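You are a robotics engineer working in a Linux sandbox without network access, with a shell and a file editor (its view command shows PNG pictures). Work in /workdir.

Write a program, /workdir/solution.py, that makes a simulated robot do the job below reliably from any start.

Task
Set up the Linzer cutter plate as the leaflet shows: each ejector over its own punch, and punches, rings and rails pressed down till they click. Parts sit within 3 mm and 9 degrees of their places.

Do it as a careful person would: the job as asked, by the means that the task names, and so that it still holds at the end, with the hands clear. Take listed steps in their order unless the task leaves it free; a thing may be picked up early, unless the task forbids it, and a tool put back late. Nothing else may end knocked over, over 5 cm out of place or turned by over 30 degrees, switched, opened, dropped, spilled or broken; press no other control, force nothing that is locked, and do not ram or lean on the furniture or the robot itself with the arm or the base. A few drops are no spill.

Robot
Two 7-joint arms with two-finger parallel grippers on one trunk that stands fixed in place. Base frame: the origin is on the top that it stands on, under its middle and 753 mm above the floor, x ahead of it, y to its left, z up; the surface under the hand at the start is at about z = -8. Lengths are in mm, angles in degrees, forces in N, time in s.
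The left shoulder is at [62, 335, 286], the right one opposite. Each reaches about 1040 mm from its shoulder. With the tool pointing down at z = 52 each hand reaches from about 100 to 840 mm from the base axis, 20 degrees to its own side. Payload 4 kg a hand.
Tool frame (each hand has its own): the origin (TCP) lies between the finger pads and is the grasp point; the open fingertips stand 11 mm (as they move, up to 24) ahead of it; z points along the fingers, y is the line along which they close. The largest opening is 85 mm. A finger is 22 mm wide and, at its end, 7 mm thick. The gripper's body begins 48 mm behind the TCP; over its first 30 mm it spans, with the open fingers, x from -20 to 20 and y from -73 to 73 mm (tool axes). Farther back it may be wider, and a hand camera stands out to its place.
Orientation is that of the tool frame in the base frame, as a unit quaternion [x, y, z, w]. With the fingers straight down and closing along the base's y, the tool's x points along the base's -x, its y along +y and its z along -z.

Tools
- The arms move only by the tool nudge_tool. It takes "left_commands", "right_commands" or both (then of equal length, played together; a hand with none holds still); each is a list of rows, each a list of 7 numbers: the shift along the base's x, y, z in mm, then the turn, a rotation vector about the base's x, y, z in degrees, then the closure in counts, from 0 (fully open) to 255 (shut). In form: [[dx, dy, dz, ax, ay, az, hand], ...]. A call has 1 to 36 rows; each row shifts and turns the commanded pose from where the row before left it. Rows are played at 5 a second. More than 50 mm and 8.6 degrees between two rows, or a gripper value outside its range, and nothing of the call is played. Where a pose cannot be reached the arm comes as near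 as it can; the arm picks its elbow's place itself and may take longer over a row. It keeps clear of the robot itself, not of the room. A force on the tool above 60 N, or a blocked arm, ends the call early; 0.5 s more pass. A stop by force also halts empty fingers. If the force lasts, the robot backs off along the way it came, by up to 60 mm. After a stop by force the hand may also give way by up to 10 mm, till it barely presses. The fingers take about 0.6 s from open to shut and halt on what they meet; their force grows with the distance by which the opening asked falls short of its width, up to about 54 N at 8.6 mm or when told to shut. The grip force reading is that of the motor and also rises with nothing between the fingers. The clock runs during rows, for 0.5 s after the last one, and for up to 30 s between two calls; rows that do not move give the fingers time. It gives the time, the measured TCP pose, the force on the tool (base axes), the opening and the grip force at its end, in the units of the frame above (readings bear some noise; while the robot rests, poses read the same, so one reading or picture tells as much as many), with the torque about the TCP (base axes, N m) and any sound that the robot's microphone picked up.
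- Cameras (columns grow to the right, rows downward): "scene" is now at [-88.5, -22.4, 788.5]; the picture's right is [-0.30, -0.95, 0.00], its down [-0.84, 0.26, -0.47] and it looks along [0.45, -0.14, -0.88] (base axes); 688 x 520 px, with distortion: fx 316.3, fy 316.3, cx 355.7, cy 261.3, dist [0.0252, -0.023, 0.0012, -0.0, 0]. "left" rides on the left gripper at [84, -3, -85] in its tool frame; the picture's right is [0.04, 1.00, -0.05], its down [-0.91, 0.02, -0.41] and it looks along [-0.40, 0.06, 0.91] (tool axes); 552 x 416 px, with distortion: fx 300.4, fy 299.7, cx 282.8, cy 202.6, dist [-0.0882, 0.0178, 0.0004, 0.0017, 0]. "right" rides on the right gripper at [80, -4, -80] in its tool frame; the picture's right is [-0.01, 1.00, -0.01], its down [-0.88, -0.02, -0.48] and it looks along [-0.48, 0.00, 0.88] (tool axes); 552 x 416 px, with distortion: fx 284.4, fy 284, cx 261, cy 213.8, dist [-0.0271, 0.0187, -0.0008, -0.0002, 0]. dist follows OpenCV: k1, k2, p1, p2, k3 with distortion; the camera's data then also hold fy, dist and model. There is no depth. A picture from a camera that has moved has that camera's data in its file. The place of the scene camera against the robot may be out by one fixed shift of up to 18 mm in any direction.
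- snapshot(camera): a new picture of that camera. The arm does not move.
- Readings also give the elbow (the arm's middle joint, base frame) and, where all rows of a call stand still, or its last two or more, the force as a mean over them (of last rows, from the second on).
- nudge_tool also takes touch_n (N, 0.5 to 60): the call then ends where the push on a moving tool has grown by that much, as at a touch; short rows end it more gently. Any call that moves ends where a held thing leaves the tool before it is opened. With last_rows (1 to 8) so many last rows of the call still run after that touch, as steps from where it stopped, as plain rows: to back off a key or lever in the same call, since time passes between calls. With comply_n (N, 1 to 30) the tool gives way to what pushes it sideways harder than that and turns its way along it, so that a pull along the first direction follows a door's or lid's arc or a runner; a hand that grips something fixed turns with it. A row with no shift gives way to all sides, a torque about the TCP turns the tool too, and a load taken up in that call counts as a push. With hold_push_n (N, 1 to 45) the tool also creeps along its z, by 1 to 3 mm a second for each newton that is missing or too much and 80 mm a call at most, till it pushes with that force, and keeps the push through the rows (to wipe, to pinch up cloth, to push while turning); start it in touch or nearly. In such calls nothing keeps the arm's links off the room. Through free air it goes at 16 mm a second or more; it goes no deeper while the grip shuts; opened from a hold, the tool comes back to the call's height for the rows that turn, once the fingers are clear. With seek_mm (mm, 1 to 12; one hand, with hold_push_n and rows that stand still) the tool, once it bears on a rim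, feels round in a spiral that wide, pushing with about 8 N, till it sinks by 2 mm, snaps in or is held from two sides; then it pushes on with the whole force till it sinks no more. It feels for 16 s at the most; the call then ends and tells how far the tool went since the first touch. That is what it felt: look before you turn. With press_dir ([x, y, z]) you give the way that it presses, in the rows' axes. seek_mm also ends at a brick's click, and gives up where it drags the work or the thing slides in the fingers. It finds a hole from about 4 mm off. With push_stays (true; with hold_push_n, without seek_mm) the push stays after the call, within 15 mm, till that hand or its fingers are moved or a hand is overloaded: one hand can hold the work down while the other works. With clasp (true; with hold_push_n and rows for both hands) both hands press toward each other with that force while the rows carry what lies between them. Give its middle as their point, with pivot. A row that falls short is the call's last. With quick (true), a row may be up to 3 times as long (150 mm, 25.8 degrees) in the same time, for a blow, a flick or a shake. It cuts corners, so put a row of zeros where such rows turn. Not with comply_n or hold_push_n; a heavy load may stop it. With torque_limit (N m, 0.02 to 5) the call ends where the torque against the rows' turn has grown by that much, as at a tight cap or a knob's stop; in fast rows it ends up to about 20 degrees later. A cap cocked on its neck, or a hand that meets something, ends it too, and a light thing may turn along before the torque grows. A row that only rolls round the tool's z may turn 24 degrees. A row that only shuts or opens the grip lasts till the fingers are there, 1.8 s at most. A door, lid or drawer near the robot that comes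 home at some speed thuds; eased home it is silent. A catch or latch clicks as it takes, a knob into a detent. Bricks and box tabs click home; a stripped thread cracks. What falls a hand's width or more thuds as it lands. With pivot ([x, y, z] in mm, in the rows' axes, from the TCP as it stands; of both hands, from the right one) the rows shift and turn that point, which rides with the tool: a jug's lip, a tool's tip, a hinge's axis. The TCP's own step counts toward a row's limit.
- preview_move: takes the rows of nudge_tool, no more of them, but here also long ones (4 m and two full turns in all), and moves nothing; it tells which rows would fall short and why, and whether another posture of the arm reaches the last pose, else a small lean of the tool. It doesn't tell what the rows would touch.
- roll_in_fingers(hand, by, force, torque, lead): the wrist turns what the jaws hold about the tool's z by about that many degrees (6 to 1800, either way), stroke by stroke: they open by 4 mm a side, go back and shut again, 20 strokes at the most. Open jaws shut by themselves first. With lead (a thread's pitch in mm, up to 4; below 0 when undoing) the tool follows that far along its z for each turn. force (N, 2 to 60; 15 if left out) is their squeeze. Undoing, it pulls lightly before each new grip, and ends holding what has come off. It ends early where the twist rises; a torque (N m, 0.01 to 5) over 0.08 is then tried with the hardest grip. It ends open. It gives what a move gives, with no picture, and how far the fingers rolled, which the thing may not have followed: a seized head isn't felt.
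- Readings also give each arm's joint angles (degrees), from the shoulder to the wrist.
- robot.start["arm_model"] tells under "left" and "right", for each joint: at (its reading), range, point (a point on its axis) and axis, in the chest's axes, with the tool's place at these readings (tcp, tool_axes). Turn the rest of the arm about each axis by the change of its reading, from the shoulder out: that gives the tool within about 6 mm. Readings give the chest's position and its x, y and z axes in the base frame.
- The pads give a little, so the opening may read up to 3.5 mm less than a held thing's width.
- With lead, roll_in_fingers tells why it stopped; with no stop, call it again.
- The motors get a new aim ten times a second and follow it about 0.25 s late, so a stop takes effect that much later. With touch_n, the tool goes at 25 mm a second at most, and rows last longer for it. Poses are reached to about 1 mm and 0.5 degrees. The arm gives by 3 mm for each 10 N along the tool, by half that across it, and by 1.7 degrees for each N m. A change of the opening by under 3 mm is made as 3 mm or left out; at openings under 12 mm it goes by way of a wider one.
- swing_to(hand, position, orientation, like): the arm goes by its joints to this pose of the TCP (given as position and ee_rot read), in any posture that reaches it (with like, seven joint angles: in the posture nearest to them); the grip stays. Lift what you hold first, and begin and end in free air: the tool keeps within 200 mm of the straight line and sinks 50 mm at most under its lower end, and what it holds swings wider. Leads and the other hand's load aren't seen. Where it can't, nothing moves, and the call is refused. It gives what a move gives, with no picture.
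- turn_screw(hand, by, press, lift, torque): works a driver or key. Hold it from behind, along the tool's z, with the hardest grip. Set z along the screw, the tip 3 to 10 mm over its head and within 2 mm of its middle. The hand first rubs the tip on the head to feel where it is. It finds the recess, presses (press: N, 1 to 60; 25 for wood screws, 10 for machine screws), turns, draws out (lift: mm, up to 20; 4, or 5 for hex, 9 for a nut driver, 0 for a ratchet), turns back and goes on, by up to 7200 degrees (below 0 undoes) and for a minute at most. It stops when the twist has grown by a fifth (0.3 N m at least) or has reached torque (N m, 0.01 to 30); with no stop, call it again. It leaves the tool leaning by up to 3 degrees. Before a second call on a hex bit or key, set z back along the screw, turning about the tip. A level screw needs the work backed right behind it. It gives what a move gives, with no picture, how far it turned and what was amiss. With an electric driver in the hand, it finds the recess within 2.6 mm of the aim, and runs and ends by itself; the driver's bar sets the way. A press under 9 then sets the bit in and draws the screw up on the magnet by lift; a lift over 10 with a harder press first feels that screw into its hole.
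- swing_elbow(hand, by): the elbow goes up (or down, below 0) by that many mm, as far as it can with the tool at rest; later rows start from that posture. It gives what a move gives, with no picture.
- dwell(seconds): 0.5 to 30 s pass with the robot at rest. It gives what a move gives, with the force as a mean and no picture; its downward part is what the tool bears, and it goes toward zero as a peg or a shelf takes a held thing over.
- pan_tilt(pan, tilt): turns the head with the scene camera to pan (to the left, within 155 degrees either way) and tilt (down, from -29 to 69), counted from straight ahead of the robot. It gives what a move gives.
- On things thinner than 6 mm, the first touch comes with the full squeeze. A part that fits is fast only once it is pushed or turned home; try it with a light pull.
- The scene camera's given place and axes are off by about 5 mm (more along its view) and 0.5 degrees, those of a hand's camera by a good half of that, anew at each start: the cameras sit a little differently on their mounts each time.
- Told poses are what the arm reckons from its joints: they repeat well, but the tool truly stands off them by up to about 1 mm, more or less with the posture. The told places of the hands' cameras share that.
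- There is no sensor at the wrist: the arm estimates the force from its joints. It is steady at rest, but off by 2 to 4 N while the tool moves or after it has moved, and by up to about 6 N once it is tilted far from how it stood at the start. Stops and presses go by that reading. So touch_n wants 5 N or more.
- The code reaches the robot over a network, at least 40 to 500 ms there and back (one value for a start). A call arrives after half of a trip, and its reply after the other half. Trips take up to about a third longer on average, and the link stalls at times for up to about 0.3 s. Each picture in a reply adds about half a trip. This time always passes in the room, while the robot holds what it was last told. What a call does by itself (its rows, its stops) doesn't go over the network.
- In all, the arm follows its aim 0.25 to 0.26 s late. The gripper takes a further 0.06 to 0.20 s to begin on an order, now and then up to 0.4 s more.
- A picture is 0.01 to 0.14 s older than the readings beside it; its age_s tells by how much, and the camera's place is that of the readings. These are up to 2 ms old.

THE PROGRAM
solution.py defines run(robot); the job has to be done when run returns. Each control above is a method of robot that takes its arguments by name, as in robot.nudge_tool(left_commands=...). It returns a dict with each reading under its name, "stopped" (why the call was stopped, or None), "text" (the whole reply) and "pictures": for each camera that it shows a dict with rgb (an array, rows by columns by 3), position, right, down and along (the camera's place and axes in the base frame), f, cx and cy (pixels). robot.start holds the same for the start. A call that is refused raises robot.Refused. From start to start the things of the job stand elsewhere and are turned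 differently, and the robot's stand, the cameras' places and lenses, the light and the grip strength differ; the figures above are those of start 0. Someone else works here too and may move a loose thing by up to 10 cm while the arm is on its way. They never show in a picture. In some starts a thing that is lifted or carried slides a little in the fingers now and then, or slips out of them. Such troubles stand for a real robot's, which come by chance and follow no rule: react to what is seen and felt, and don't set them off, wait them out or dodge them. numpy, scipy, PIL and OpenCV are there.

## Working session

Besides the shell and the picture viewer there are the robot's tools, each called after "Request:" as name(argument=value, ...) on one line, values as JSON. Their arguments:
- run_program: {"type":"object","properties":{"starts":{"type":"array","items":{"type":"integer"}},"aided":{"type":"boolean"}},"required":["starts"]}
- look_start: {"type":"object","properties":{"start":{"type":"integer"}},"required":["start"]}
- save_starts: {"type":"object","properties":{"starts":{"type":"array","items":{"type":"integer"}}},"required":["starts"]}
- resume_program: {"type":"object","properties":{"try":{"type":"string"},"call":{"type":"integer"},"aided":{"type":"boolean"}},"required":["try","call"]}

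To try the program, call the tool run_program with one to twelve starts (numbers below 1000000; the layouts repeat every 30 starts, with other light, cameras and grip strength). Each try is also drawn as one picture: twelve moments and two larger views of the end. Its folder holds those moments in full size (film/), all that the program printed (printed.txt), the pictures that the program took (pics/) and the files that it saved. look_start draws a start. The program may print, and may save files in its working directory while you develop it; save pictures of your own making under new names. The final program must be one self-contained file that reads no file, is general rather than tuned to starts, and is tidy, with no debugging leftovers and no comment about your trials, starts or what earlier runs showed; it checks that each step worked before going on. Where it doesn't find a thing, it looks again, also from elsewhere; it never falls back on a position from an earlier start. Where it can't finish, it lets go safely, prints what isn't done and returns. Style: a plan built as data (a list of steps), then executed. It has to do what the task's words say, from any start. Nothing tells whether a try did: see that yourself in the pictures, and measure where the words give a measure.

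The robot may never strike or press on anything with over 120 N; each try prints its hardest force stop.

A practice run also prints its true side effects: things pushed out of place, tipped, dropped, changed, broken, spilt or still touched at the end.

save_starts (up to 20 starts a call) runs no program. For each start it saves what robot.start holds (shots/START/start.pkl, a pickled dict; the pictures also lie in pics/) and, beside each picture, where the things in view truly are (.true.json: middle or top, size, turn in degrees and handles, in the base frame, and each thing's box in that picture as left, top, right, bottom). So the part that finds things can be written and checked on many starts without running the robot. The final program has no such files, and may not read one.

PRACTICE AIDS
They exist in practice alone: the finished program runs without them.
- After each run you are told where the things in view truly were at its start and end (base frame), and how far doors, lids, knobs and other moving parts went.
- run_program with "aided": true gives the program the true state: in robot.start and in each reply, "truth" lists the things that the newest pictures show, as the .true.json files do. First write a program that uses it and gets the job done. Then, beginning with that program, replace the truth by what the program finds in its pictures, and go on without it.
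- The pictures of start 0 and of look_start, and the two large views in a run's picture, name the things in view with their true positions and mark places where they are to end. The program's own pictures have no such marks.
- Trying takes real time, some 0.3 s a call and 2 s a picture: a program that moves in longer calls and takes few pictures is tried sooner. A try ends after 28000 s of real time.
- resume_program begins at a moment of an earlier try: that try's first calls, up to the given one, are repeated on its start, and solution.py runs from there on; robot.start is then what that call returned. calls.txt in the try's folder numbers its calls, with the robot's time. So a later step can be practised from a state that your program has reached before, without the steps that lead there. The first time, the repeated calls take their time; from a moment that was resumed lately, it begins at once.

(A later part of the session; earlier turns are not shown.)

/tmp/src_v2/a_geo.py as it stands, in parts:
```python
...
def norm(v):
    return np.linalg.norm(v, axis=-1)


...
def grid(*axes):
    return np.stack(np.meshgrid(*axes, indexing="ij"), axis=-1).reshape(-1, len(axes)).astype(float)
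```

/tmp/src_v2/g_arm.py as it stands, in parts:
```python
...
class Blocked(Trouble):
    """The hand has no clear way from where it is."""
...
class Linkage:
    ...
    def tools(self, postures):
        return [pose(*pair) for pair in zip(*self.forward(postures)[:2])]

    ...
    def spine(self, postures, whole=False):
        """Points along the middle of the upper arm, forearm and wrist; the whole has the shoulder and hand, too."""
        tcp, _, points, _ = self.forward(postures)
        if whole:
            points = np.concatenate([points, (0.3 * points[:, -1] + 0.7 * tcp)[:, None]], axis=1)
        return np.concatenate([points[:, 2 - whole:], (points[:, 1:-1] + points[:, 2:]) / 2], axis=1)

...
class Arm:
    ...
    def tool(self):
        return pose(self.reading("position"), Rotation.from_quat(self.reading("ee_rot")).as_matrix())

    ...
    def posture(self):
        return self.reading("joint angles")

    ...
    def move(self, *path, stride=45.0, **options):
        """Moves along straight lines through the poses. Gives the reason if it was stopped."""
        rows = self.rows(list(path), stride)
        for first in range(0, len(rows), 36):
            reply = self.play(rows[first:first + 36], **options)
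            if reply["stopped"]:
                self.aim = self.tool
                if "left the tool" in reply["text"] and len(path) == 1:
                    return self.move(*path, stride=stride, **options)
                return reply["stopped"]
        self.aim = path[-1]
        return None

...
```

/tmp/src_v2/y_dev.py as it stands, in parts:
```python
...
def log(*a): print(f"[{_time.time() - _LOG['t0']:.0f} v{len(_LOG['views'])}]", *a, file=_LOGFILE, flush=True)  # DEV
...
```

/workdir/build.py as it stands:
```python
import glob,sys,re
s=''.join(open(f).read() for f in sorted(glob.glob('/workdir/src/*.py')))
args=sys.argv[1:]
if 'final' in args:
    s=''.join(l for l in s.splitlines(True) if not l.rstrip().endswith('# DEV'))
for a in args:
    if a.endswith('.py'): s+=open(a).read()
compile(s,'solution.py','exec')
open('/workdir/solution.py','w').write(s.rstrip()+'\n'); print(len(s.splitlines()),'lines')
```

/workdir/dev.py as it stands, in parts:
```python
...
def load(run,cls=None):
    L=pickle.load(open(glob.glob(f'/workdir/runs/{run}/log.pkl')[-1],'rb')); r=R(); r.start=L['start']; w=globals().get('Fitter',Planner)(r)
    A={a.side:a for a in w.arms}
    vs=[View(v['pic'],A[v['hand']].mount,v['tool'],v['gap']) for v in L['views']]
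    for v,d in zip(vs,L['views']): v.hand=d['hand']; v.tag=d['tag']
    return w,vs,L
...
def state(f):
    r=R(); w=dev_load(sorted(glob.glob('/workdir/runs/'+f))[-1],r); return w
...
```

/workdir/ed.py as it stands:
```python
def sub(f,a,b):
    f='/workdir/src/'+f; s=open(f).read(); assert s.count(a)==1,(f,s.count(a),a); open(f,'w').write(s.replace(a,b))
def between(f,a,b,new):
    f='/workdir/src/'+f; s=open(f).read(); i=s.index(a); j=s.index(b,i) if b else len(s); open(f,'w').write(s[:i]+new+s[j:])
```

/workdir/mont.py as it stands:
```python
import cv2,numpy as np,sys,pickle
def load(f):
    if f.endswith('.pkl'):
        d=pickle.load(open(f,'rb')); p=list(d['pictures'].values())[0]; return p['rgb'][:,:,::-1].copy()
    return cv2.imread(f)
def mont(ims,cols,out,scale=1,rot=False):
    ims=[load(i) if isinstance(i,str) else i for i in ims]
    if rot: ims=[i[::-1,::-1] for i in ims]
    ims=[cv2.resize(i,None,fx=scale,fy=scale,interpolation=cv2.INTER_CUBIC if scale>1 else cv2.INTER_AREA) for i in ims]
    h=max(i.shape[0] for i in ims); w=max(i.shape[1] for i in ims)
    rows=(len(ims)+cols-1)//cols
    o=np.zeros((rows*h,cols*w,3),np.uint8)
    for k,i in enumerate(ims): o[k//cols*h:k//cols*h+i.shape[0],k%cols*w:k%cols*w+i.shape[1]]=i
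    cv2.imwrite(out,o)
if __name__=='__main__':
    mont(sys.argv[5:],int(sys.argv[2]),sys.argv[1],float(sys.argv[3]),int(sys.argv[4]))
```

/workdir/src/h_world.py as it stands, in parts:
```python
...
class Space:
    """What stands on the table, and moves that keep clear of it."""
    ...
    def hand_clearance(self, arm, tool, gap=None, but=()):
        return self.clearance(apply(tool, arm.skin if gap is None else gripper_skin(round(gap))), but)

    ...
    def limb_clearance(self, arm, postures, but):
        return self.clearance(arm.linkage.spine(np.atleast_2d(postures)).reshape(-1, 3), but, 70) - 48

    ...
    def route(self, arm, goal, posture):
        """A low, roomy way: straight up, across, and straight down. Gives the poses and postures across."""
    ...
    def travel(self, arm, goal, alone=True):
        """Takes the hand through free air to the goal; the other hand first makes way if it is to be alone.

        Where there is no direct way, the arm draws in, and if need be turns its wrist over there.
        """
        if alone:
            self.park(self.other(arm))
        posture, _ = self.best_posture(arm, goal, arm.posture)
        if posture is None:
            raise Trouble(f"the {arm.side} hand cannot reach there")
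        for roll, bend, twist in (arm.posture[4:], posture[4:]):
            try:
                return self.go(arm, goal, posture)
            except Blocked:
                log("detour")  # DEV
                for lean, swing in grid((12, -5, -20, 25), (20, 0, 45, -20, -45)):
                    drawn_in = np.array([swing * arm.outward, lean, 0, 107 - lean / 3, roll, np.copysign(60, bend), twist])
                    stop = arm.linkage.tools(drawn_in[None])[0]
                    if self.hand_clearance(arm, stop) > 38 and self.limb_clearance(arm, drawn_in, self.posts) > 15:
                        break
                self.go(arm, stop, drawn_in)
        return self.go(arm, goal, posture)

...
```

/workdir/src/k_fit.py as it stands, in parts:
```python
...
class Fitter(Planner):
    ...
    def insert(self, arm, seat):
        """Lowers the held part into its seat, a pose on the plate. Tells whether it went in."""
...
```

```bash
cd /workdir && f=runs/033_start1079/log.txt; sed -n '276,312p' $f | sed 's/^[^]]*\] *//; s/the commanded pose.*//' | cut -c1-200; echo ...; sed -n '356,412p' $f | sed 's/^[^]]*\] *//; s/the commanded pose.*//' | cut -c1-170; grep -n "heard" $f | sed 's/.*nudge_tool//' | cut -c1-150
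```

```text
plate 0.91 715 [-0.35 -0.09 -0.31] 0.07
above off [-0.32  0.27 23.2 ] [-0.06  0.19  0.15] F [-0.6 -1.5  0.5] gap 49.7 click 1
reply right nudge_tool 12 {'touch_n': 7} 635.0 [348.3, -223.9, 40.6] F [-2.1, -0.8, 4.0] gap 49.7 []
lowered off [0.08 0.47 1.1 ] [ 0.01  0.1  -0.27] F [-2.1 -0.8  4. ] gap 49.7 click 1
plate 0.92 789 [ 0.18  0.09 -0.21] -0.03
seated? ring 0.97 [ 0.57 -0.18 -0.16] [ 0.13  0.96 -0.62] click 1 
travel right [ 348.23 -224.43   71.34] 2 [  20.   25.   -0.  131.    0.   24. -129.] [ 21.   2.  28.   1. -27.   3.  28.] 0.0
reply right nudge_tool 4 {'touch_n': 7} 644.1 [348.8, -224.8, 57.3] F [-2.7, 0.8, 1.0] gap 38.8 ['stopped in row 4 (right hand): the force on the tool changed by as much as was asked; 
touched ring [ 0.57 -0.37  1.96] [-2.7  0.8  1. ]
press 14 13 F [-1.5  0.9 13.1] drift [-0.4  0.1 -0.3] 39.2 False
press 23 23 F [ 0.9 -0.7 22. ] drift [-1.   0.3 -1. ] 41.3 False
press 31 32 F [ 0.9  1.2 34.2] drift [-1.1  0.2 -0.3] 36.8 False
press 37 35 F [ 1.1  2.9 36.8] drift [-1.2  0.2 -0.3] 37.1 False
press 42 40 F [ 0.7  1.1 41.8] drift [-0.7  0.1 -0.5] 37.4 False
press 46 44 F [ 1.   1.7 44. ] drift [-1.5  0.4 -0.6] 38.1 False
press 46 46 F [ 2.8  1.6 40.6] drift [-0.9  0.2 -4.5] 52.5 False
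reply right nudge_tool 3 {} 652.6 [347.3, -225.0, 57.2] F [-1.3, -0.2, 2.7] gap 39.2 ['stopped in row 3 (right hand): the held thing left the tool; 
travel right [ 348.23 -224.43   71.34] 2 [  20.   25.   -0.  131.    0.   24. -129.] [ 21.   1.  28.   1. -27.   3.  28.] 0.0
reply right nudge_tool 4 {'touch_n': 7} 659.0 [349.0, -224.4, 57.0] F [-0.1, 0.5, 6.3] gap 39.5 []
touched ring [0.77 0.03 1.66] [-0.1  0.5  6.3]
press 14 8 F [0.7 0.8 7.7] drift [-0.1  0.   0. ] 39.5 False
press 23 23 F [ 3.   0.6 21.1] drift [ 2.6 -1.  -0.7] 37.1 False
press 31 33 F [ 5.  -2.5 32.4] drift [ 1.4 -0.6 -0.6] 37.4 False
press 37 38 F [ 5.2 -1.1 34.6] drift [ 2.4 -1.1 -1.3] 38.5 False
reply right nudge_tool 1 {} 665.1 [352.8, -225.5, 54.9] F [0.3, -0.1, 9.8] gap 31.1 ['heard: pop', 'stopped in row 1 (right hand): the held thing left the tool; 
reply right nudge_tool 5 {} 667.2 [349.1, -227.4, 49.0] F [1.4, -0.7, 6.1] gap 41.6 ['stopped in row 5 (right hand): the force on the tool passed its limit at 60 N (the readings are from after the']
press 42 45 F [ 1.4 -0.7  6.1] drift [ 0.1 -3.  -8. ] 41.6 False
travel right [ 348.23 -224.43   71.34] 2 [  20.   25.   -0.  131.    0.   24. -129.] [ 21.   1.  28.   1. -28.   3.  29.] 1.0
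reply right nudge_tool 4 {'touch_n': 7} 674.4 [348.1, -224.4, 58.8] F [2.2, -0.3, 1.3] gap 34.6 ['stopped in row 4 (right hand): the force on the tool changed by as much as was asked; 
touched ring [-0.13  0.03  3.46] [ 2.2 -0.3  1.3]
press 14 13 F [ 2.4  0.5 10.6] drift [ 0.5  0.  -0.6] 39.2 False
press 23 25 F [ 1.3  0.2 18.1] drift [ 0.7 -0.6 -1.6] 43.0 False
press 31 38 F [ 5.3 -1.9 28.1] drift [ 2.5 -0.9 -2.9] 44.4 False
reply right nudge_tool 2 {} 679.6 [349.9, -224.9, 58.8] F [-1.9, -2.0, -0.9] gap 39.2 ['stopped in row 2 (right hand): the held thing left the tool; 
travel right [ 348.23 -224.43   72.76] 2 [  20.   25.   -0.  131.    0.   25. -129.] [ 22.   1.  29.   1. -28.   3.  29.] 0.0
reply right nudge_tool 4 {'touch_n': 7} 687.2 [348.8, -224.5, 59.7] F [-0.8, -2.3, 0.9] gap 0.0 ['stopped in row 4 (right hand): the force on the tool changed by as much as was asked; 
touched star punch [ 0.57 -0.07  2.94] [-0.8 -2.3  0.9]
...
closed ring 49.7 expected 49.9 F [ 0.3 -1.3  0.6] 34.0
travel left [ 343.78 -299.91   82.01] 5 [ 66.  66.  -0.  37.   0.  78. 133.] [-2.  0. -8. -0.  7.  0. -2.] 1.0
hold ring 0.9 298 [-1.6  -0.16 -0.76] [ 0.27 -0.48  0.08] gap 49.7
hold ring 0.91 299 [-1.67 -0.16 -0.73] [ 0.31 -0.45  0.03] gap 49.7
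plate 0.88 1106 [ 1.22 -0.43  1.72] 0.16
above off [-0.28  0.45 23.11] [-0.11  0.05  0.12] F [ 1.2 -0.6  0.3] gap 49.7 click 2
reply left nudge_tool 12 {'touch_n': 7} 771.0 [343.5, -299.4, 44.0] F [0.6, -2.0, -0.5] gap 49.7 []
lowered off [-0.18  0.45  0.51] [-0.13 -0.07  0.12] F [ 0.6 -2.  -0.5] gap 49.7 click 2
plate 0.89 1438 [-0.6   0.1  -1.39] -0.06
seated? ring 0.94 [ 0.01  0.23 -0.62] [-0.16  0.3  -0.52] click 2 
travel left [ 344.33 -300.21   71.66] 2 [ 66.  66.  -0.  37.   0.  77. 133.] [-2.  1. -8. -1.  8.  1. -3.] 0.0
reply left nudge_tool 4 {'touch_n': 7} 779.5 [344.4, -301.3, 57.0] F [0.6, -0.4, 2.9] gap 38.8 []
touched ring [ 0.07 -1.09  1.34] [ 0.6 -0.4  2.9]
press 14 11 F [ 1.7 -1.5 10.7] drift [ 0.   0.2 -0.2] 39.2 False
press 23 23 F [ 0.3 -1.9 21.9] drift [-0.1 -0.1 -1.5] 42.3 False
press 31 32 F [-0.1 -1.9 29.5] drift [ 0.3  0.9 -2.3] 42.7 False
press 37 40 F [ 0.5 -0.6 38.9] drift [-0.1 -0.3 -2.4] 39.5 False
press 43 44 F [ 2.3 -3.5 35.5] drift [ 0.1  1.7 -6. ] 37.4 False
reply left nudge_tool 6 {} 789.2 [344.3, -301.2, 56.9] F [0.9, -1.6, -0.4] gap 38.5 ['stopped in row 6 (left hand): the held thing left the tool; 
travel left [ 344.33 -300.21   71.66] 2 [ 66.  66.  -0.  37.   0.  77. 133.] [-2.  0. -9. -0.  9.  0. -3.] 0.0
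reply left nudge_tool 4 {'touch_n': 7} 795.8 [344.3, -300.4, 54.7] F [0.6, -1.4, 0.3] gap 38.5 []
touched ring [-0.03 -0.19 -0.96] [ 0.6 -1.4  0.3]
press 14 14 F [-0.7 -1.4  9. ] drift [-0.6  0.8 -3.5] 38.8 False
travel left [ 344.33 -300.21   71.66] 2 [ 66.  66.  -0.  37.   0.  77. 133.] [-2. -0. -9.  1.  9. -1. -4.] 1.0
reply left nudge_tool 4 {'touch_n': 7} 804.5 [343.9, -299.5, 54.6] F [-1.2, -2.6, 1.1] gap 38.5 []
touched ring [-0.43  0.71 -1.06] [-1.2 -2.6  1.1]
press 14 13 F [-0.4 -1.5  9.7] drift [-0.1  0.6 -3.4] 39.2 False
travel left [ 344.33 -300.21   73.08] 2 [ 66.  66.  -0.  37.   0.  77. 133.] [ -3.   1. -10.  -1.   9.   1.  -3.] 1.0
reply left nudge_tool 4 {'touch_n': 7} 813.7 [344.7, -299.6, 58.4] F [-0.5, -0.2, 4.9] gap 0.0 []
touched heart punch [0.37 0.61 1.32] [-0.5 -0.2  4.9]
press 14 9 F [-0.1  0.3 11.9] drift [ 0.  -0.1  0. ] 0.0 False
press 23 20 F [-0.3 -2.3 19.3] drift [0.1 0.  0. ] 0.0 False
press 31 32 F [-0.3 -1.4 33.7] drift [ 0.1  0.1 -0.1] 0.0 False
press 37 35 F [-0.5  0.1 37.9] drift [ 0.1  0.  -0.1] 0.0 False
press 42 39 F [-1.2  0.4 42.1] drift [ 0.1  0.  -0.1] 0.0 False
reply left nudge_tool 1 {} 820.0 [345.0, -299.5, 58.4] F [-0.7, 0.2, 2.6] gap 0.0 ['stopped in row 1 (left hand): the arm was blocked; 
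press 46 43 F [-0.7  0.2  2.6] drift [0.3 0.1 0. ] 0.0 False
travel left [ 344.33 -300.21   73.08] 2 [ 66.  66.  -0.  37.   0.  77. 133.] [ -3.   1. -11.  -1.  10.   0.  -4.] 0.0
reply left nudge_tool 4 {'touch_n': 7} 829.6 [344.2, -300.4, 58.5] F [0.3, 0.3, 4.0] gap 0.0 []
touched heart punch [-0.13 -0.19  1.42] [0.3 0.3 4. ]
press 14 10 F [ 0.2 -3.  10.7] drift [ 0.1  0.3 -0.1] 0.0 False
press 23 22 F [ 0.9 -0.9 23.5] drift [ 0.   0.2 -0.2] 0.0 False
press 31 30 F [-0.1 -1.5 31.4] drift [ 0.   0.3 -0.2] 0.0 False
press 37 35 F [-0.2 -0.7 37.3] drift [ 0.2  0.2 -0.2] 0.0 False
press 42 40 F [-0.4 -1.4 41.1] drift [ 0.   0.3 -0.2] 0.0 False
reply left nudge_tool 2 {} 836.6 [344.2, -300.1, 58.4] F [0.9, -0.4, 2.1] gap 0.0 ['stopped in row 2 (left hand): the arm was blocked; 
press 46 45 F [ 0.9 -0.4  2.1] drift [ 0.   0.3 -0.1] 0.0 False
travel left [ 344.33 -300.21   73.08] 2 [ 66.  66.  -0.  37.   0.  77. 133.] [ -3.   0. -11.   0.  11.  -0.  -4.] 1.0
reply left nudge_tool 4 {'touch_n': 7} 843.0 [344.6, -300.3, 58.4] F [-0.8, -0.1, 4.2] gap 0.0 []
touched heart punch [ 0.27 -0.09  1.32] [-0.8 -0.1  4.2]
press 14 10 F [ 0.5 -1.8  9.8] drift [0. 0. 0.] 0.0 False
press 23 23 F [ 1.1 -1.7 21.7] drift [-0.2  0.1 -0.1] 0.0 False
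press 31 32 F [-0.9 -0.4 32.6] drift [-0.1  0.  -0.1] 0.0 False
press 37 37 F [-1.2 -0.5 36.9] drift [-0.1  0.1 -0.1] 0.0 False
reply left nudge_tool 2 {} 849.1 [344.2, -299.9, 58.5] F [-0.1, -0.3, 2.0] gap 0.0 ['stopped in row 2 (left hand): the arm was blocked; 
press 42 42 F [-0.1 -0.3  2. ] drift [-0.4  0.4  0.1] 0.0 False
travel left [ 341.43 -376.16   73.75] 3 [ 72.  75.  -0.  18.  10.  80. 125.] [-1.  1. -7. -1.  6.  1. -1.] 1.0
 3 {} 136.0 [347.8, -224.7, 58.4] F [-1.3, -0.3, 21.3] gap 0.0 ['heard: snap']
 4 {} 301.4 [344.8, -300.1, 58.1] F [1.4, -1.3, 21.1] gap 0.0 ['heard: snap']
 1 {} 459.5 [339.5, -376.0, 58.2] F [0.9, 0.0, 26.0] gap 0.0 ['heard: snap']
 1 {} 665.1 [352.8, -225.5, 54.9] F [0.3, -0.1, 9.8] gap 31.1 ['heard: pop', 'stopped in row 1 (right hand): the held thing left the tool; the command
 2 {} 689.2 [348.4, -224.5, 58.6] F [-0.7, 1.6, 23.2] gap 0.0 ['heard: snap']
 1 {} 979.8 [339.6, -376.4, 51.2] F [4.2, 2.1, 39.3] gap 40.9 ['heard: pop, snap']
 2 {} 1011.9 [339.8, -376.6, 58.7] F [1.9, -1.2, 29.1] gap 0.0 ['heard: snap']
 1 {} 1073.0 [348.0, -225.4, 56.6] F [0.7, -1.6, 41.9] gap 38.1 ['heard: snap']
 1 {} 1138.2 [343.9, -298.6, 57.1] F [1.1, -0.8, 38.6] gap 37.1 ['heard: snap']
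 2 {} 1264.3 [402.3, -303.0, 58.4] F [2.4, -1.4, 25.4] gap 0.0 ['heard: snap']
 1 {} 1321.8 [283.0, -300.2, 60.1] F [-5.9, -2.4, 39.9] gap 0.0 ['heard: snap']
```

```bash
cd /workdir && ls runs/033_start1071/*.pkl | head -4; cat > /tmp/s.py <<'E'
exec(open('/workdir/dev.py').read())
fs=sorted(glob.glob('runs/033_start1071/state*.pkl')); w=state(fs[1][5:])
L=pickle.load(open('runs/033_start1071/log.pkl','rb'))
t=[t for t in L['trace'] if t['v']==32 and 'left_joint angles' in t][-1]
w.arms[0].readings.update(t); arm=w.arms[1]; print(arm.posture,w.arms[0].posture)
old=Space.limbs_clear
def lc(self,arm,postures):
    other, P = self.other(arm), np.vstack([arm.posture, postures])
    apart = arm.linkage.apart(P, other.linkage.spine(other.posture[None], True)[0]); om=norm(arm.linkage.spine(P)[..., :2]).min(1)
    print(apart[[0,-1]].round(),apart.min().round(),om[[0,-1]].round(),om.min().round(),round(self.limb_clearance(arm,P,self.posts)),old(self,arm,postures),round(min(self.hand_clearance(arm,t) for t in arm.linkage.tools(postures))),end=' | ')
    return old(self,arm,postures)
Space.limbs_clear=lc
q=np.array([-20,12,0,103,4,60,-9.])
try: w.route(arm,arm.linkage.tools(q[None])[0],q)
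except Blocked: pass
E
python3 /tmp/s.py
```

```text
runs/033_start1071/log.pkl
runs/033_start1071/state0051.pkl
runs/033_start1071/state0158.pkl
runs/033_start1071/state0268.pkl
[ 72.3  73.3  -9.1  25.2   4.2 112.7  -9.1] [ 12.   13.5  27.2 110.5  -7.2  57.7   8.6]
[161. 670.] 115.0 [166. 354.] 166.0 22 False 2 | [161. 670.] 118.0 [166. 354.] 166.0 22 False 9 | [161. 670.] 119.0 [166. 353.] 166.0 22 False 11 | [161. 670.] 119.0 [166. 353.] 166.0 22 False 11 | [161. 670.] 112.0 [166. 354.] 166.0 0 False -34 | [161. 670.] 119.0 [166. 354.] 166.0 22 False 25 | [161. 670.] 114.0 [166. 354.] 166.0 0 False -34 | [161. 670.] 122.0 [166. 354.] 166.0 22 False 25 | [161. 670.] 115.0 [166. 353.] 166.0 22 False 10 | [161. 670.] 114.0 [166. 353.] 166.0 -1 False -34 | [161. 670.] 122.0 [166. 353.] 166.0 22 False 25 | [161. 670.] 108.0 [166. 354.] 166.0 -34 False -88 | [161. 670.] 125.0 [166. 354.] 166.0 22 False 25 | [161. 670.] 115.0 [166. 352.] 166.0 22 False 12 | [161. 670.] 112.0 [166. 353.] 166.0 -2 False -35 | [161. 670.] 119.0 [166. 353.] 166.0 22 False 25 | [161. 670.] 104.0 [166. 354.] 166.0 -34 False -88 | [161. 670.] 126.0 [166. 354.] 166.0 22 False 25 | [161. 670.] 103.0 [166. 353.] 166.0 -35 False -88 | [161. 670.] 126.0 [166. 353.] 166.0 22 False 25 | [161. 670.] 112.0 [166. 352.] 166.0 -3 False -35 | [161. 670.] 119.0 [166. 352.] 166.0 22 False 25 | [161. 670.] 115.0 [166. 351.] 166.0 22 False 12 | [161. 670.] 115.0 [166. 351.] 166.0 22 False 12 | [161. 670.] 107.0 [166. 353.] 166.0 -36 False -89 | [161. 670.] 124.0 [166. 353.] 166.0 22 False 25 | [161. 670.] 112.0 [166. 351.] 166.0 -4 False -35 | [161. 670.] 119.0 [166. 351.] 166.0 22 False 25 | [161. 670.] 106.0 [166. 352.] 166.0 -36 False -89 | [161. 670.] 124.0 [166. 352.] 166.0 22 False 25 | [161. 670.] 105.0 [166.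 351.] 166.0 -37 False -89 | [161. 670.] 124.0 [166. 351.] 166.0 22 False 25 | [1 v0] blocked right [196. 207. 100.] [ 430. -483.  257.] [ 72.  73.  -9.  25.   4. 113.  -9.] [-20.  12.   0. 103.   4.  60.  -9.] ('limbs', False, 22, 'margin', 14, [25, 40, 40, 32, 13, 13, 26, 40, 40]) ('limbs', False, 22, 'margin', 14, [25, 40, 40, 35, 20, 12, 25, 40, 40])
```

```bash
cd /workdir && cat > /tmp/e.py <<'E'
import sys; sys.path.insert(0,'/workdir')
from ed import *
between('h_world.py','        for roll, bend, twist in (arm.posture[4:]','    def go(','''        for wrist in (arm.posture[4:], posture[4:]):
            with suppress(Blocked):
                return self.go(arm, goal, posture)
            log("detour")  # DEV
            self.draw_in(arm, *wrist)
        return self.go(arm, goal, posture)

    def draw_in(self, arm, roll, bend, twist):
        """Takes the arm to a roomy posture near its shoulder, with the wrist turned about like this."""
        for lean, swing in grid((12, -5, -20, 25), (20, 0, 45, -30, -65)):
            posture = np.array([swing * arm.outward, lean, 0, 107 - lean / 3, roll, np.copysign(60, bend), twist])
            stop = arm.linkage.tools(posture[None])[0]
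            if self.hand_clearance(arm, stop) > 38 and self.limb_clearance(arm, posture, self.posts[:2]) > 15:
                with suppress(Blocked):
                    return self.go(arm, stop, posture)
        raise Blocked(f"the {arm.side} hand has no clear way")

''')
sub('g_arm.py','''        """Moves along straight lines through the poses. Gives the reason if it was stopped."""
''','''        """Moves along straight lines through the poses. Gives the reason if it was stopped.

        Fingers that come off a rim are reported as losing a thing; the move then goes on, unless it leads down.
        """
''')
sub('g_arm.py','''and len(path) == 1:''','''and len(path) == 1 and path[0][2, 3] > self.tool[2, 3] - 3:''')
E
python3 /tmp/e.py; cat > /tmp/s.py <<'E'
exec(open('/workdir/dev.py').read())
fs=sorted(glob.glob('runs/033_start1071/state*.pkl')); w=state(fs[1][5:])
L=pickle.load(open('runs/033_start1071/log.pkl','rb'))
t=[t for t in L['trace'] if t['v']==32 and 'left_joint angles' in t][-1]
w.arms[0].readings.update(t); arm=w.arms[1]
def log(*a): pass
def go(self,arm,goal,posture): self.route(arm,goal,posture); print('way to',posture)
Space.go=go
w.draw_in(arm,*arm.posture[4:])
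E
python3 /tmp/s.py; (for k in 23 41 57 63 64 8 48 21 61 101 88 107 109 98 103 104; do echo $k; done | xargs -P2 -n1 sh -c 'timeout 400 python3 sim.py $0 2>&1 | tail -1' | sort -n | sed 's/short 0 //;s/done 11 //;s/swings/sw/;s/detours/dt/;s/carries/c/' | cut -c1-200)
f=runs/033_start681/log.txt; n=$(grep -n " free " $f | head -1 | cut -d: -f1); sed -n "$n,\$p" $f | grep -v "travel\|press " | sed 's/^[^]]*\] *//' | head -18 | cut -c1-170; grep -n -B3 "slipped" runs/033_start1058/log.txt runs/033_start681/log.txt | sed 's/^[^]]*\] *//' | cut -c1-220
```

```text
way to [ 30.   12.    0.  103.    4.2  60.   -9.1]
8 43s rows 1998 sw 36 dt 0 lee [19. 49.] limb 19 l park mast -20 c 18 {}
21 44s rows 2462 sw 7 dt 0 lee [16. 39.] limb 10 r put_down mast -26 c 21 {}
23 42s rows 2270 sw 14 dt 2 lee [17. 29.] limb 22 l _press mast 0 c 19 {'left hand has no clear way': 1}
41 32s rows 2747 sw 40 dt 4 lee [35. 43.] limb 22 l _press mast -24 c 21 {'left arm cannot get there': 1}
48 46s rows 2381 sw 36 dt 0 lee [18. 47.] limb 19 l park mast -20 c 20 {}
57 37s rows 2299 sw 24 dt 2 lee [16. 16.] limb 5 r park mast -18 c 22 {'left hand has no clear way': 1}
61 63s rows 2439 sw 19 dt 1 lee [16. 40.] limb 13 r let_go mast -24 c 21 {}
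63 37s rows 2582 sw 15 dt 1 lee [18. 37.] limb 22 l _press mast -25 c 21 {'left hand has no clear way': 1}
64 40s rows 2344 sw 35 dt 4 lee [15. 28.] limb 14 r let_go mast -10 c 18 {'left hand has no clear way': 1}
88 44s rows 2300 sw 35 dt 0 lee [16. 40.] limb 19 l park mast -20 c 20 {}
98 28s rows 2158 sw 18 dt 0 lee [41. 41.] limb 22 l _press mast 37 c 18 {}
101 52s rows 2765 sw 14 dt 1 lee [22. 36.] limb 10 r put_down mast -24 c 22 {}
103 40s rows 2489 sw 24 dt 2 lee [23. 38.] limb 22 l _press mast 30 c 20 {'left hand has no clear way': 1}
104 33s rows 2219 sw 26 dt 0 lee [20. 31.] limb 22 l _press mast -25 c 18 {}
107 20s rows 1623 sw 19 dt 0 lee [40. 40.] limb 19 l put_down mast -30 c 14 {}
109 25s rows 2128 sw 6 dt 0 lee [20. 46.] limb 15 l let_go mast 5 c 17 {}
grip rail tilt 87 free right cost 31.8 w 27.5 open 36.5 z [-0.   -0.05 -1.  ] x [ 1.    0.04 -0.01] goal [259. 104.  13.]
grip rail tilt 93 hand over right cost 2.3 w 27.5 open 41.5 z [-0.04 -0.01 -1.  ] x [-0.33  0.95  0.01] goal None
inspect rail right {'rail': (0.61, 2.45)} moved [-0.36  0.77  0.07] [0.58, 0.64]
grip rail tilt 90 hand over right cost 1.6 w 27.5 open 41.5 z [ 0. -0. -1.] x [ 0.33 -0.94  0.  ] goal None
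standoff 0.71 632 [0.02 0.06 0.04] [ 321.17 -403.37   11.25]
reply right nudge_tool 7 {'touch_n': 12} 1581.8 [343.0, -467.6, 29.6] F [0.0, -0.9, 1.4] gap 41.5 []
closed rail 28.1 expected 27.5 F [1.5 0.  1.7] 91.7
handover 4.4 [ 452.16 -165.14  116.15]
hold rail 0.58 72 [-0.69 -0.06 -0.03] [ 0.04 -0.13 -0.1 ] gap 28.1
hold rail 0.59 74 [-0.86 -0.12 -0.31] [ 0.07 -0.46 -0.06] gap 28.1
reply left nudge_tool 7 {'touch_n': 12} 1604.9 [406.8, -106.8, 118.2] F [0.3, 2.7, 2.2] gap 49.2 []
closed rail 17.6 expected 17.4 F [0.3 3.  2.5] 91.4
hold rail 0.84 312 [ 0.87 -0.14 -0.31] [ 0.13  0.64 -0.15] gap 17.2
hold rail 0.87 334 [ 0.79  0.04 -1.63] [ 0.24  0.05 -0.27] gap 17.2
plate 0.89 765 [-0.17  0.92  0.21] 0.16
above off [ 0.22 -1.08 17.22] [-0.02  0.11 -0.07] F [0.3 1.8 1.5] gap 17.2 click 5
reply left nudge_tool 9 {'touch_n': 7} 1628.0 [375.3, -117.2, 42.6] F [-1.5, 2.2, 1.3] gap 17.2 []
lowered off [-0.28 -0.38  1.12] [-0.18  0.11 -0.07] F [-1.5  2.2  1.3] gap 17.2 click 5
reply right nudge_tool 7 {'touch_n': 12} 481.6 [261.0, -103.4, 47.2] F [-2.1, 0.9, 1.2] gap 30.9 []
closed diamond punch 17.6 expected 16.7 F [-2.   0.4  1.4] 28.4
reply right nudge_tool 16 {} 487.1 [304.6, -165.4, 104.1] F [-1.7, 0.2, 1.1] gap 0.0 ['stopped in row 5 (right hand): the held thing left the tool; the commanded pose is now the measured one']
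TROUBLE the diamond punch slipped out
--
reply right nudge_tool 6 {'touch_n': 12} 1407.5 [351.7, -587.5, 44.9] F [0.7, -2.7, 1.4] gap 31.3 []
closed rail 17.6 expected 17.6 F [ 0.9 -2.8  0.7] 28.9
reply right nudge_tool 24 {} 1413.0 [368.6, -545.3, 102.6] F [-0.7, -1.9, 1.1] gap 0.0 ['stopped in row 4 (right hand): the held thing left the tool; the commanded pose is now the measured one']
TROUBLE the rail slipped out
--
reply left nudge_tool 6 {'touch_n': 12} 652.9 [171.1, -146.7, 27.4] F [0.5, 3.1, 0.5] gap 30.4 []
closed diamond punch 17.2 expected 16.5 F [0.6 3.  0.2] 91.0
reply left nudge_tool 13 {} 659.3 [322.4, -188.7, 77.1] F [-0.2, 2.0, 0.5] gap 0.0 ['stopped in row 13 (left hand): the held thing left the tool; the commanded pose is now the measured one']
TROUBLE the diamond punch slipped out
--
reply right nudge_tool 7 {'touch_n': 12} 807.0 [208.9, 214.4, 36.7] F [-0.7, -2.3, 0.1] gap 30.0 []
closed diamond punch 17.2 expected 16.5 F [-0.6 -2.   0.4] 91.5
reply right nudge_tool 17 {} 812.6 [373.8, 28.7, 119.1] F [-1.5, 0.1, -0.2] gap 0.0 ['stopped in row 10 (right hand): the held thing left the tool; the commanded pose is now the measured one']
TROUBLE the diamond punch slipped out
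--
reply left nudge_tool 6 {'touch_n': 12} 916.6 [176.0, -116.9, 27.3] F [0.7, 2.0, 0.6] gap 30.8 []
closed diamond punch 17.2 expected 16.5 F [0.8 2.  0.8] 91.4
reply left nudge_tool 9 {} 921.8 [321.4, -189.1, 77.9] F [0.7, 1.9, 0.3] gap 0.0 ['stopped in row 9 (left hand): the held thing left the tool; the commanded pose is now the measured one']
TROUBLE the diamond punch slipped out
```

```bash
cd /workdir && f=runs/033_start681/log.txt; n=$(grep -n " free " $f | tail -1 | cut -d: -f1); sed -n "$n,\$p" $f | grep -v "press " | sed 's/^[^]]*\] *//' | head -16 | cut -c1-170; V=1 python3 sim.py 23 2>&1 | grep -B7 -A3 "TROUBLE.*clear way" | cut -c1-260
```

```text
grip rail tilt 89 free right cost 25.2 w 27.5 open 36.5 z [-0.   -0.01 -1.  ] x [ 1.    0.04 -0.  ] goal [ 349. -496.   12.]
travel right [ 339.59 -546.58   73.29] 13 [-38.  28.  -0. 123.   1.  29.  39.] [ 13.   0.  18.   1. -16.   1.  17.] 0.0
standoff 0.8 723 [ 0.09 -0.1   0.11] [ 339.53 -547.28   -0.31]
reply right nudge_tool 7 {'touch_n': 12} 1683.0 [339.2, -546.1, 28.3] F [0.5, -1.9, 1.6] gap 36.4 []
closed rail 28.1 expected 27.5 F [ 0.3 -1.6  1.5] 91.7
travel right [ 349.97 -509.64   76.81] 3 [-32.  27.  -0. 124.   1.  29.  33.] [ 14.   0.  19.   1. -17.   1.  18.] 2.0
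hold rail 0.61 136 [-0.01 -0.07 -0.13] [-0.15  0.67  0.15] gap 28.1
hold rail 0.61 137 [-4.   -0.01 -1.05] [-0.14 -0.07  0.11] gap 28.1
reply right nudge_tool 6 {'touch_n': 9} 1690.7 [349.2, -510.3, 47.8] F [0.5, -0.9, 0.0] gap 28.1 []
reply right nudge_tool 4 {'touch_n': 7} 1692.2 [348.1, -510.3, 41.4] F [1.3, -2.1, 0.7] gap 28.1 []
grip rail tilt 90 hand over right cost 0.9 w 27.5 open 41.5 z [ 0.02  0.01 -1.  ] x [-1.   -0.05 -0.02] goal None
travel right [ 349.88 -502.26  128.7 ] 13 [-36.  22.   0. 118.  -7.  44. -46.] [ 34.   4.  45.   1. -22.   6.  23.] 1.0
travel right [ 346.77 -517.55  128.7 ] 24 [-28.  18.   0. 124.  10.  35. 113.] [ 2.  0.  3. -0. -2. -0.  2.] 1.0
inspect rail right {'rail': (0.67, 2.51)} moved [ 0.45 -0.28 -1.91] [0.66, 0.71]
grip rail tilt 90 hand over right cost 2.3 w 27.5 open 41.5 z [-0.    0.01 -1.  ] x [ 1.    0.05 -0.  ] goal None
travel right [ 416.79 -507.71   74.02] 13 [-27.  32.  -0. 114.  -1.  35.  30.] [ 15.   1.  21.   0. -19.   3.  18.] 1.0
blocked left [ 392. -297. 61.] [417. 372. 337.] [ 60. 74. -9. 23. 9. 84. 105.] [ 0. -5. 0. 109. 9. 60. 105.] ('limbs', True, 22, 'margin', 14, [40, -2, -3, -13, -9, 12, 40, 40, 40]) ('limbs', True, 22, 'margin', 14, [40, -2, -3, -13, -9, 16, 40, 40, 40])
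blocked left [ 392. -297. 61.] [342. 107. 337.] [ 60. 74. -9. 23. 9. 84. 105.] [ 45. -5. 0. 109. 9. 60. 105.] ('limbs', True, 22, 'margin', 14, [40, 3, 40, 40, 40]) ('limbs', True, 22, 'margin', 14, [40, 10, 40, 40, 40])
blocked left [ 392. -297. 61.] [363. 264. 387.] [ 60. 74. -9. 23. 9. 84. 105.] [ 20. -20. 0. 114. 9. 60. 105.] ('limbs', True, 22, 'margin', 14, [40, -3, -2, 14, 40, 40, 40]) ('limbs', True, 22, 'margin', 14, [40, -2, -2, 23, 40, 40, 40, 40])
blocked left [ 392. -297. 61.] [367. 372. 387.] [ 60. 74. -9. 23. 9. 84. 105.] [ 0. -20. 0. 114. 9. 60. 105.] ('limbs', True, 22, 'margin', 14, [40, -2, -3, -3, -2, 35, 40, 40, 40]) ('limbs', True, 22, 'margin', 14, [40, -1, -3, -3, 4, 29, 40, 40, 40])
blocked left [ 392. -297. 61.] [307. 142. 387.] [ 60. 74. -9. 23. 9. 84. 105.] [ 45. -20. 0. 114. 9. 60. 105.] ('limbs', True, 22, 'margin', 14, [40, 8, 40, 40, 40, 40]) ('limbs', True, 22, 'margin', 14, [40, 14, 40, 40, 40, 40])
blocked left [ 392. -297. 61.] [482. 372. 187.] [ 60. 74. -9. 23. 9. 84. 105.] [ 0. 25. 0. 99. 9. 60. 105.] ('limbs', True, 22, 'margin', 14, [40, -3, -9, -32, -33, -15, 14, 40]) ('limbs', True, 22, 'margin', 14, [40, -3, -9, -32, -33, -15, 21, 40])
blocked left [ 392. -297. 61.] [388. 62. 187.] [ 60. 74. -9. 23. 9. 84. 105.] [ 45. 25. 0. 99. 9. 60. 105.] ('limbs', True, 22, 'margin', 14, [40, -3, -3, 26]) ('limbs', True, 22, 'margin', 14, [40, -3, 12, 40])
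TROUBLE the left hand has no clear way
    at [('fit_part', 309), ('advance', 247), ('hand_over', 139), ('travel', 154), ('draw_in', 165)]
Trying again: the left hand has no clear way.
travel left [ 225.75 -178.73 65.5 ] 7 [ 72. 45. -0. 86. 0. 49. 127.] [ -9. 1. -16. -0. 15. 1. -12.] 0.0
```

```bash
cd /workdir && cat cfg.json && python3 build.py final && wc solution.py && grep -n "DEV\|_LOG\|log(\|open(" solution.py | head -20; python3 -m pyflakes solution.py 2>&1 | head
```

```text
{}
2052 lines
  2052  13044 106693 solution.py
395:        logs = np.log(self.rgb.astype(np.float32) + 25)
611:        return 2 * (self.share - np.concatenate(chances).mean()) + self.end_share + 0.8 * np.log(exposure)
1212:        blue = np.log(cv2.GaussianBlur(view.rgb[..., 2].astype(np.float32), (0, 0), 0.7) + 10)
1432:                tones = np.log(lookup(view.rgb.mean(2).astype(np.float32), view.project(apply(at, points))) + 10)
python3.13: No module named pyflakes
```

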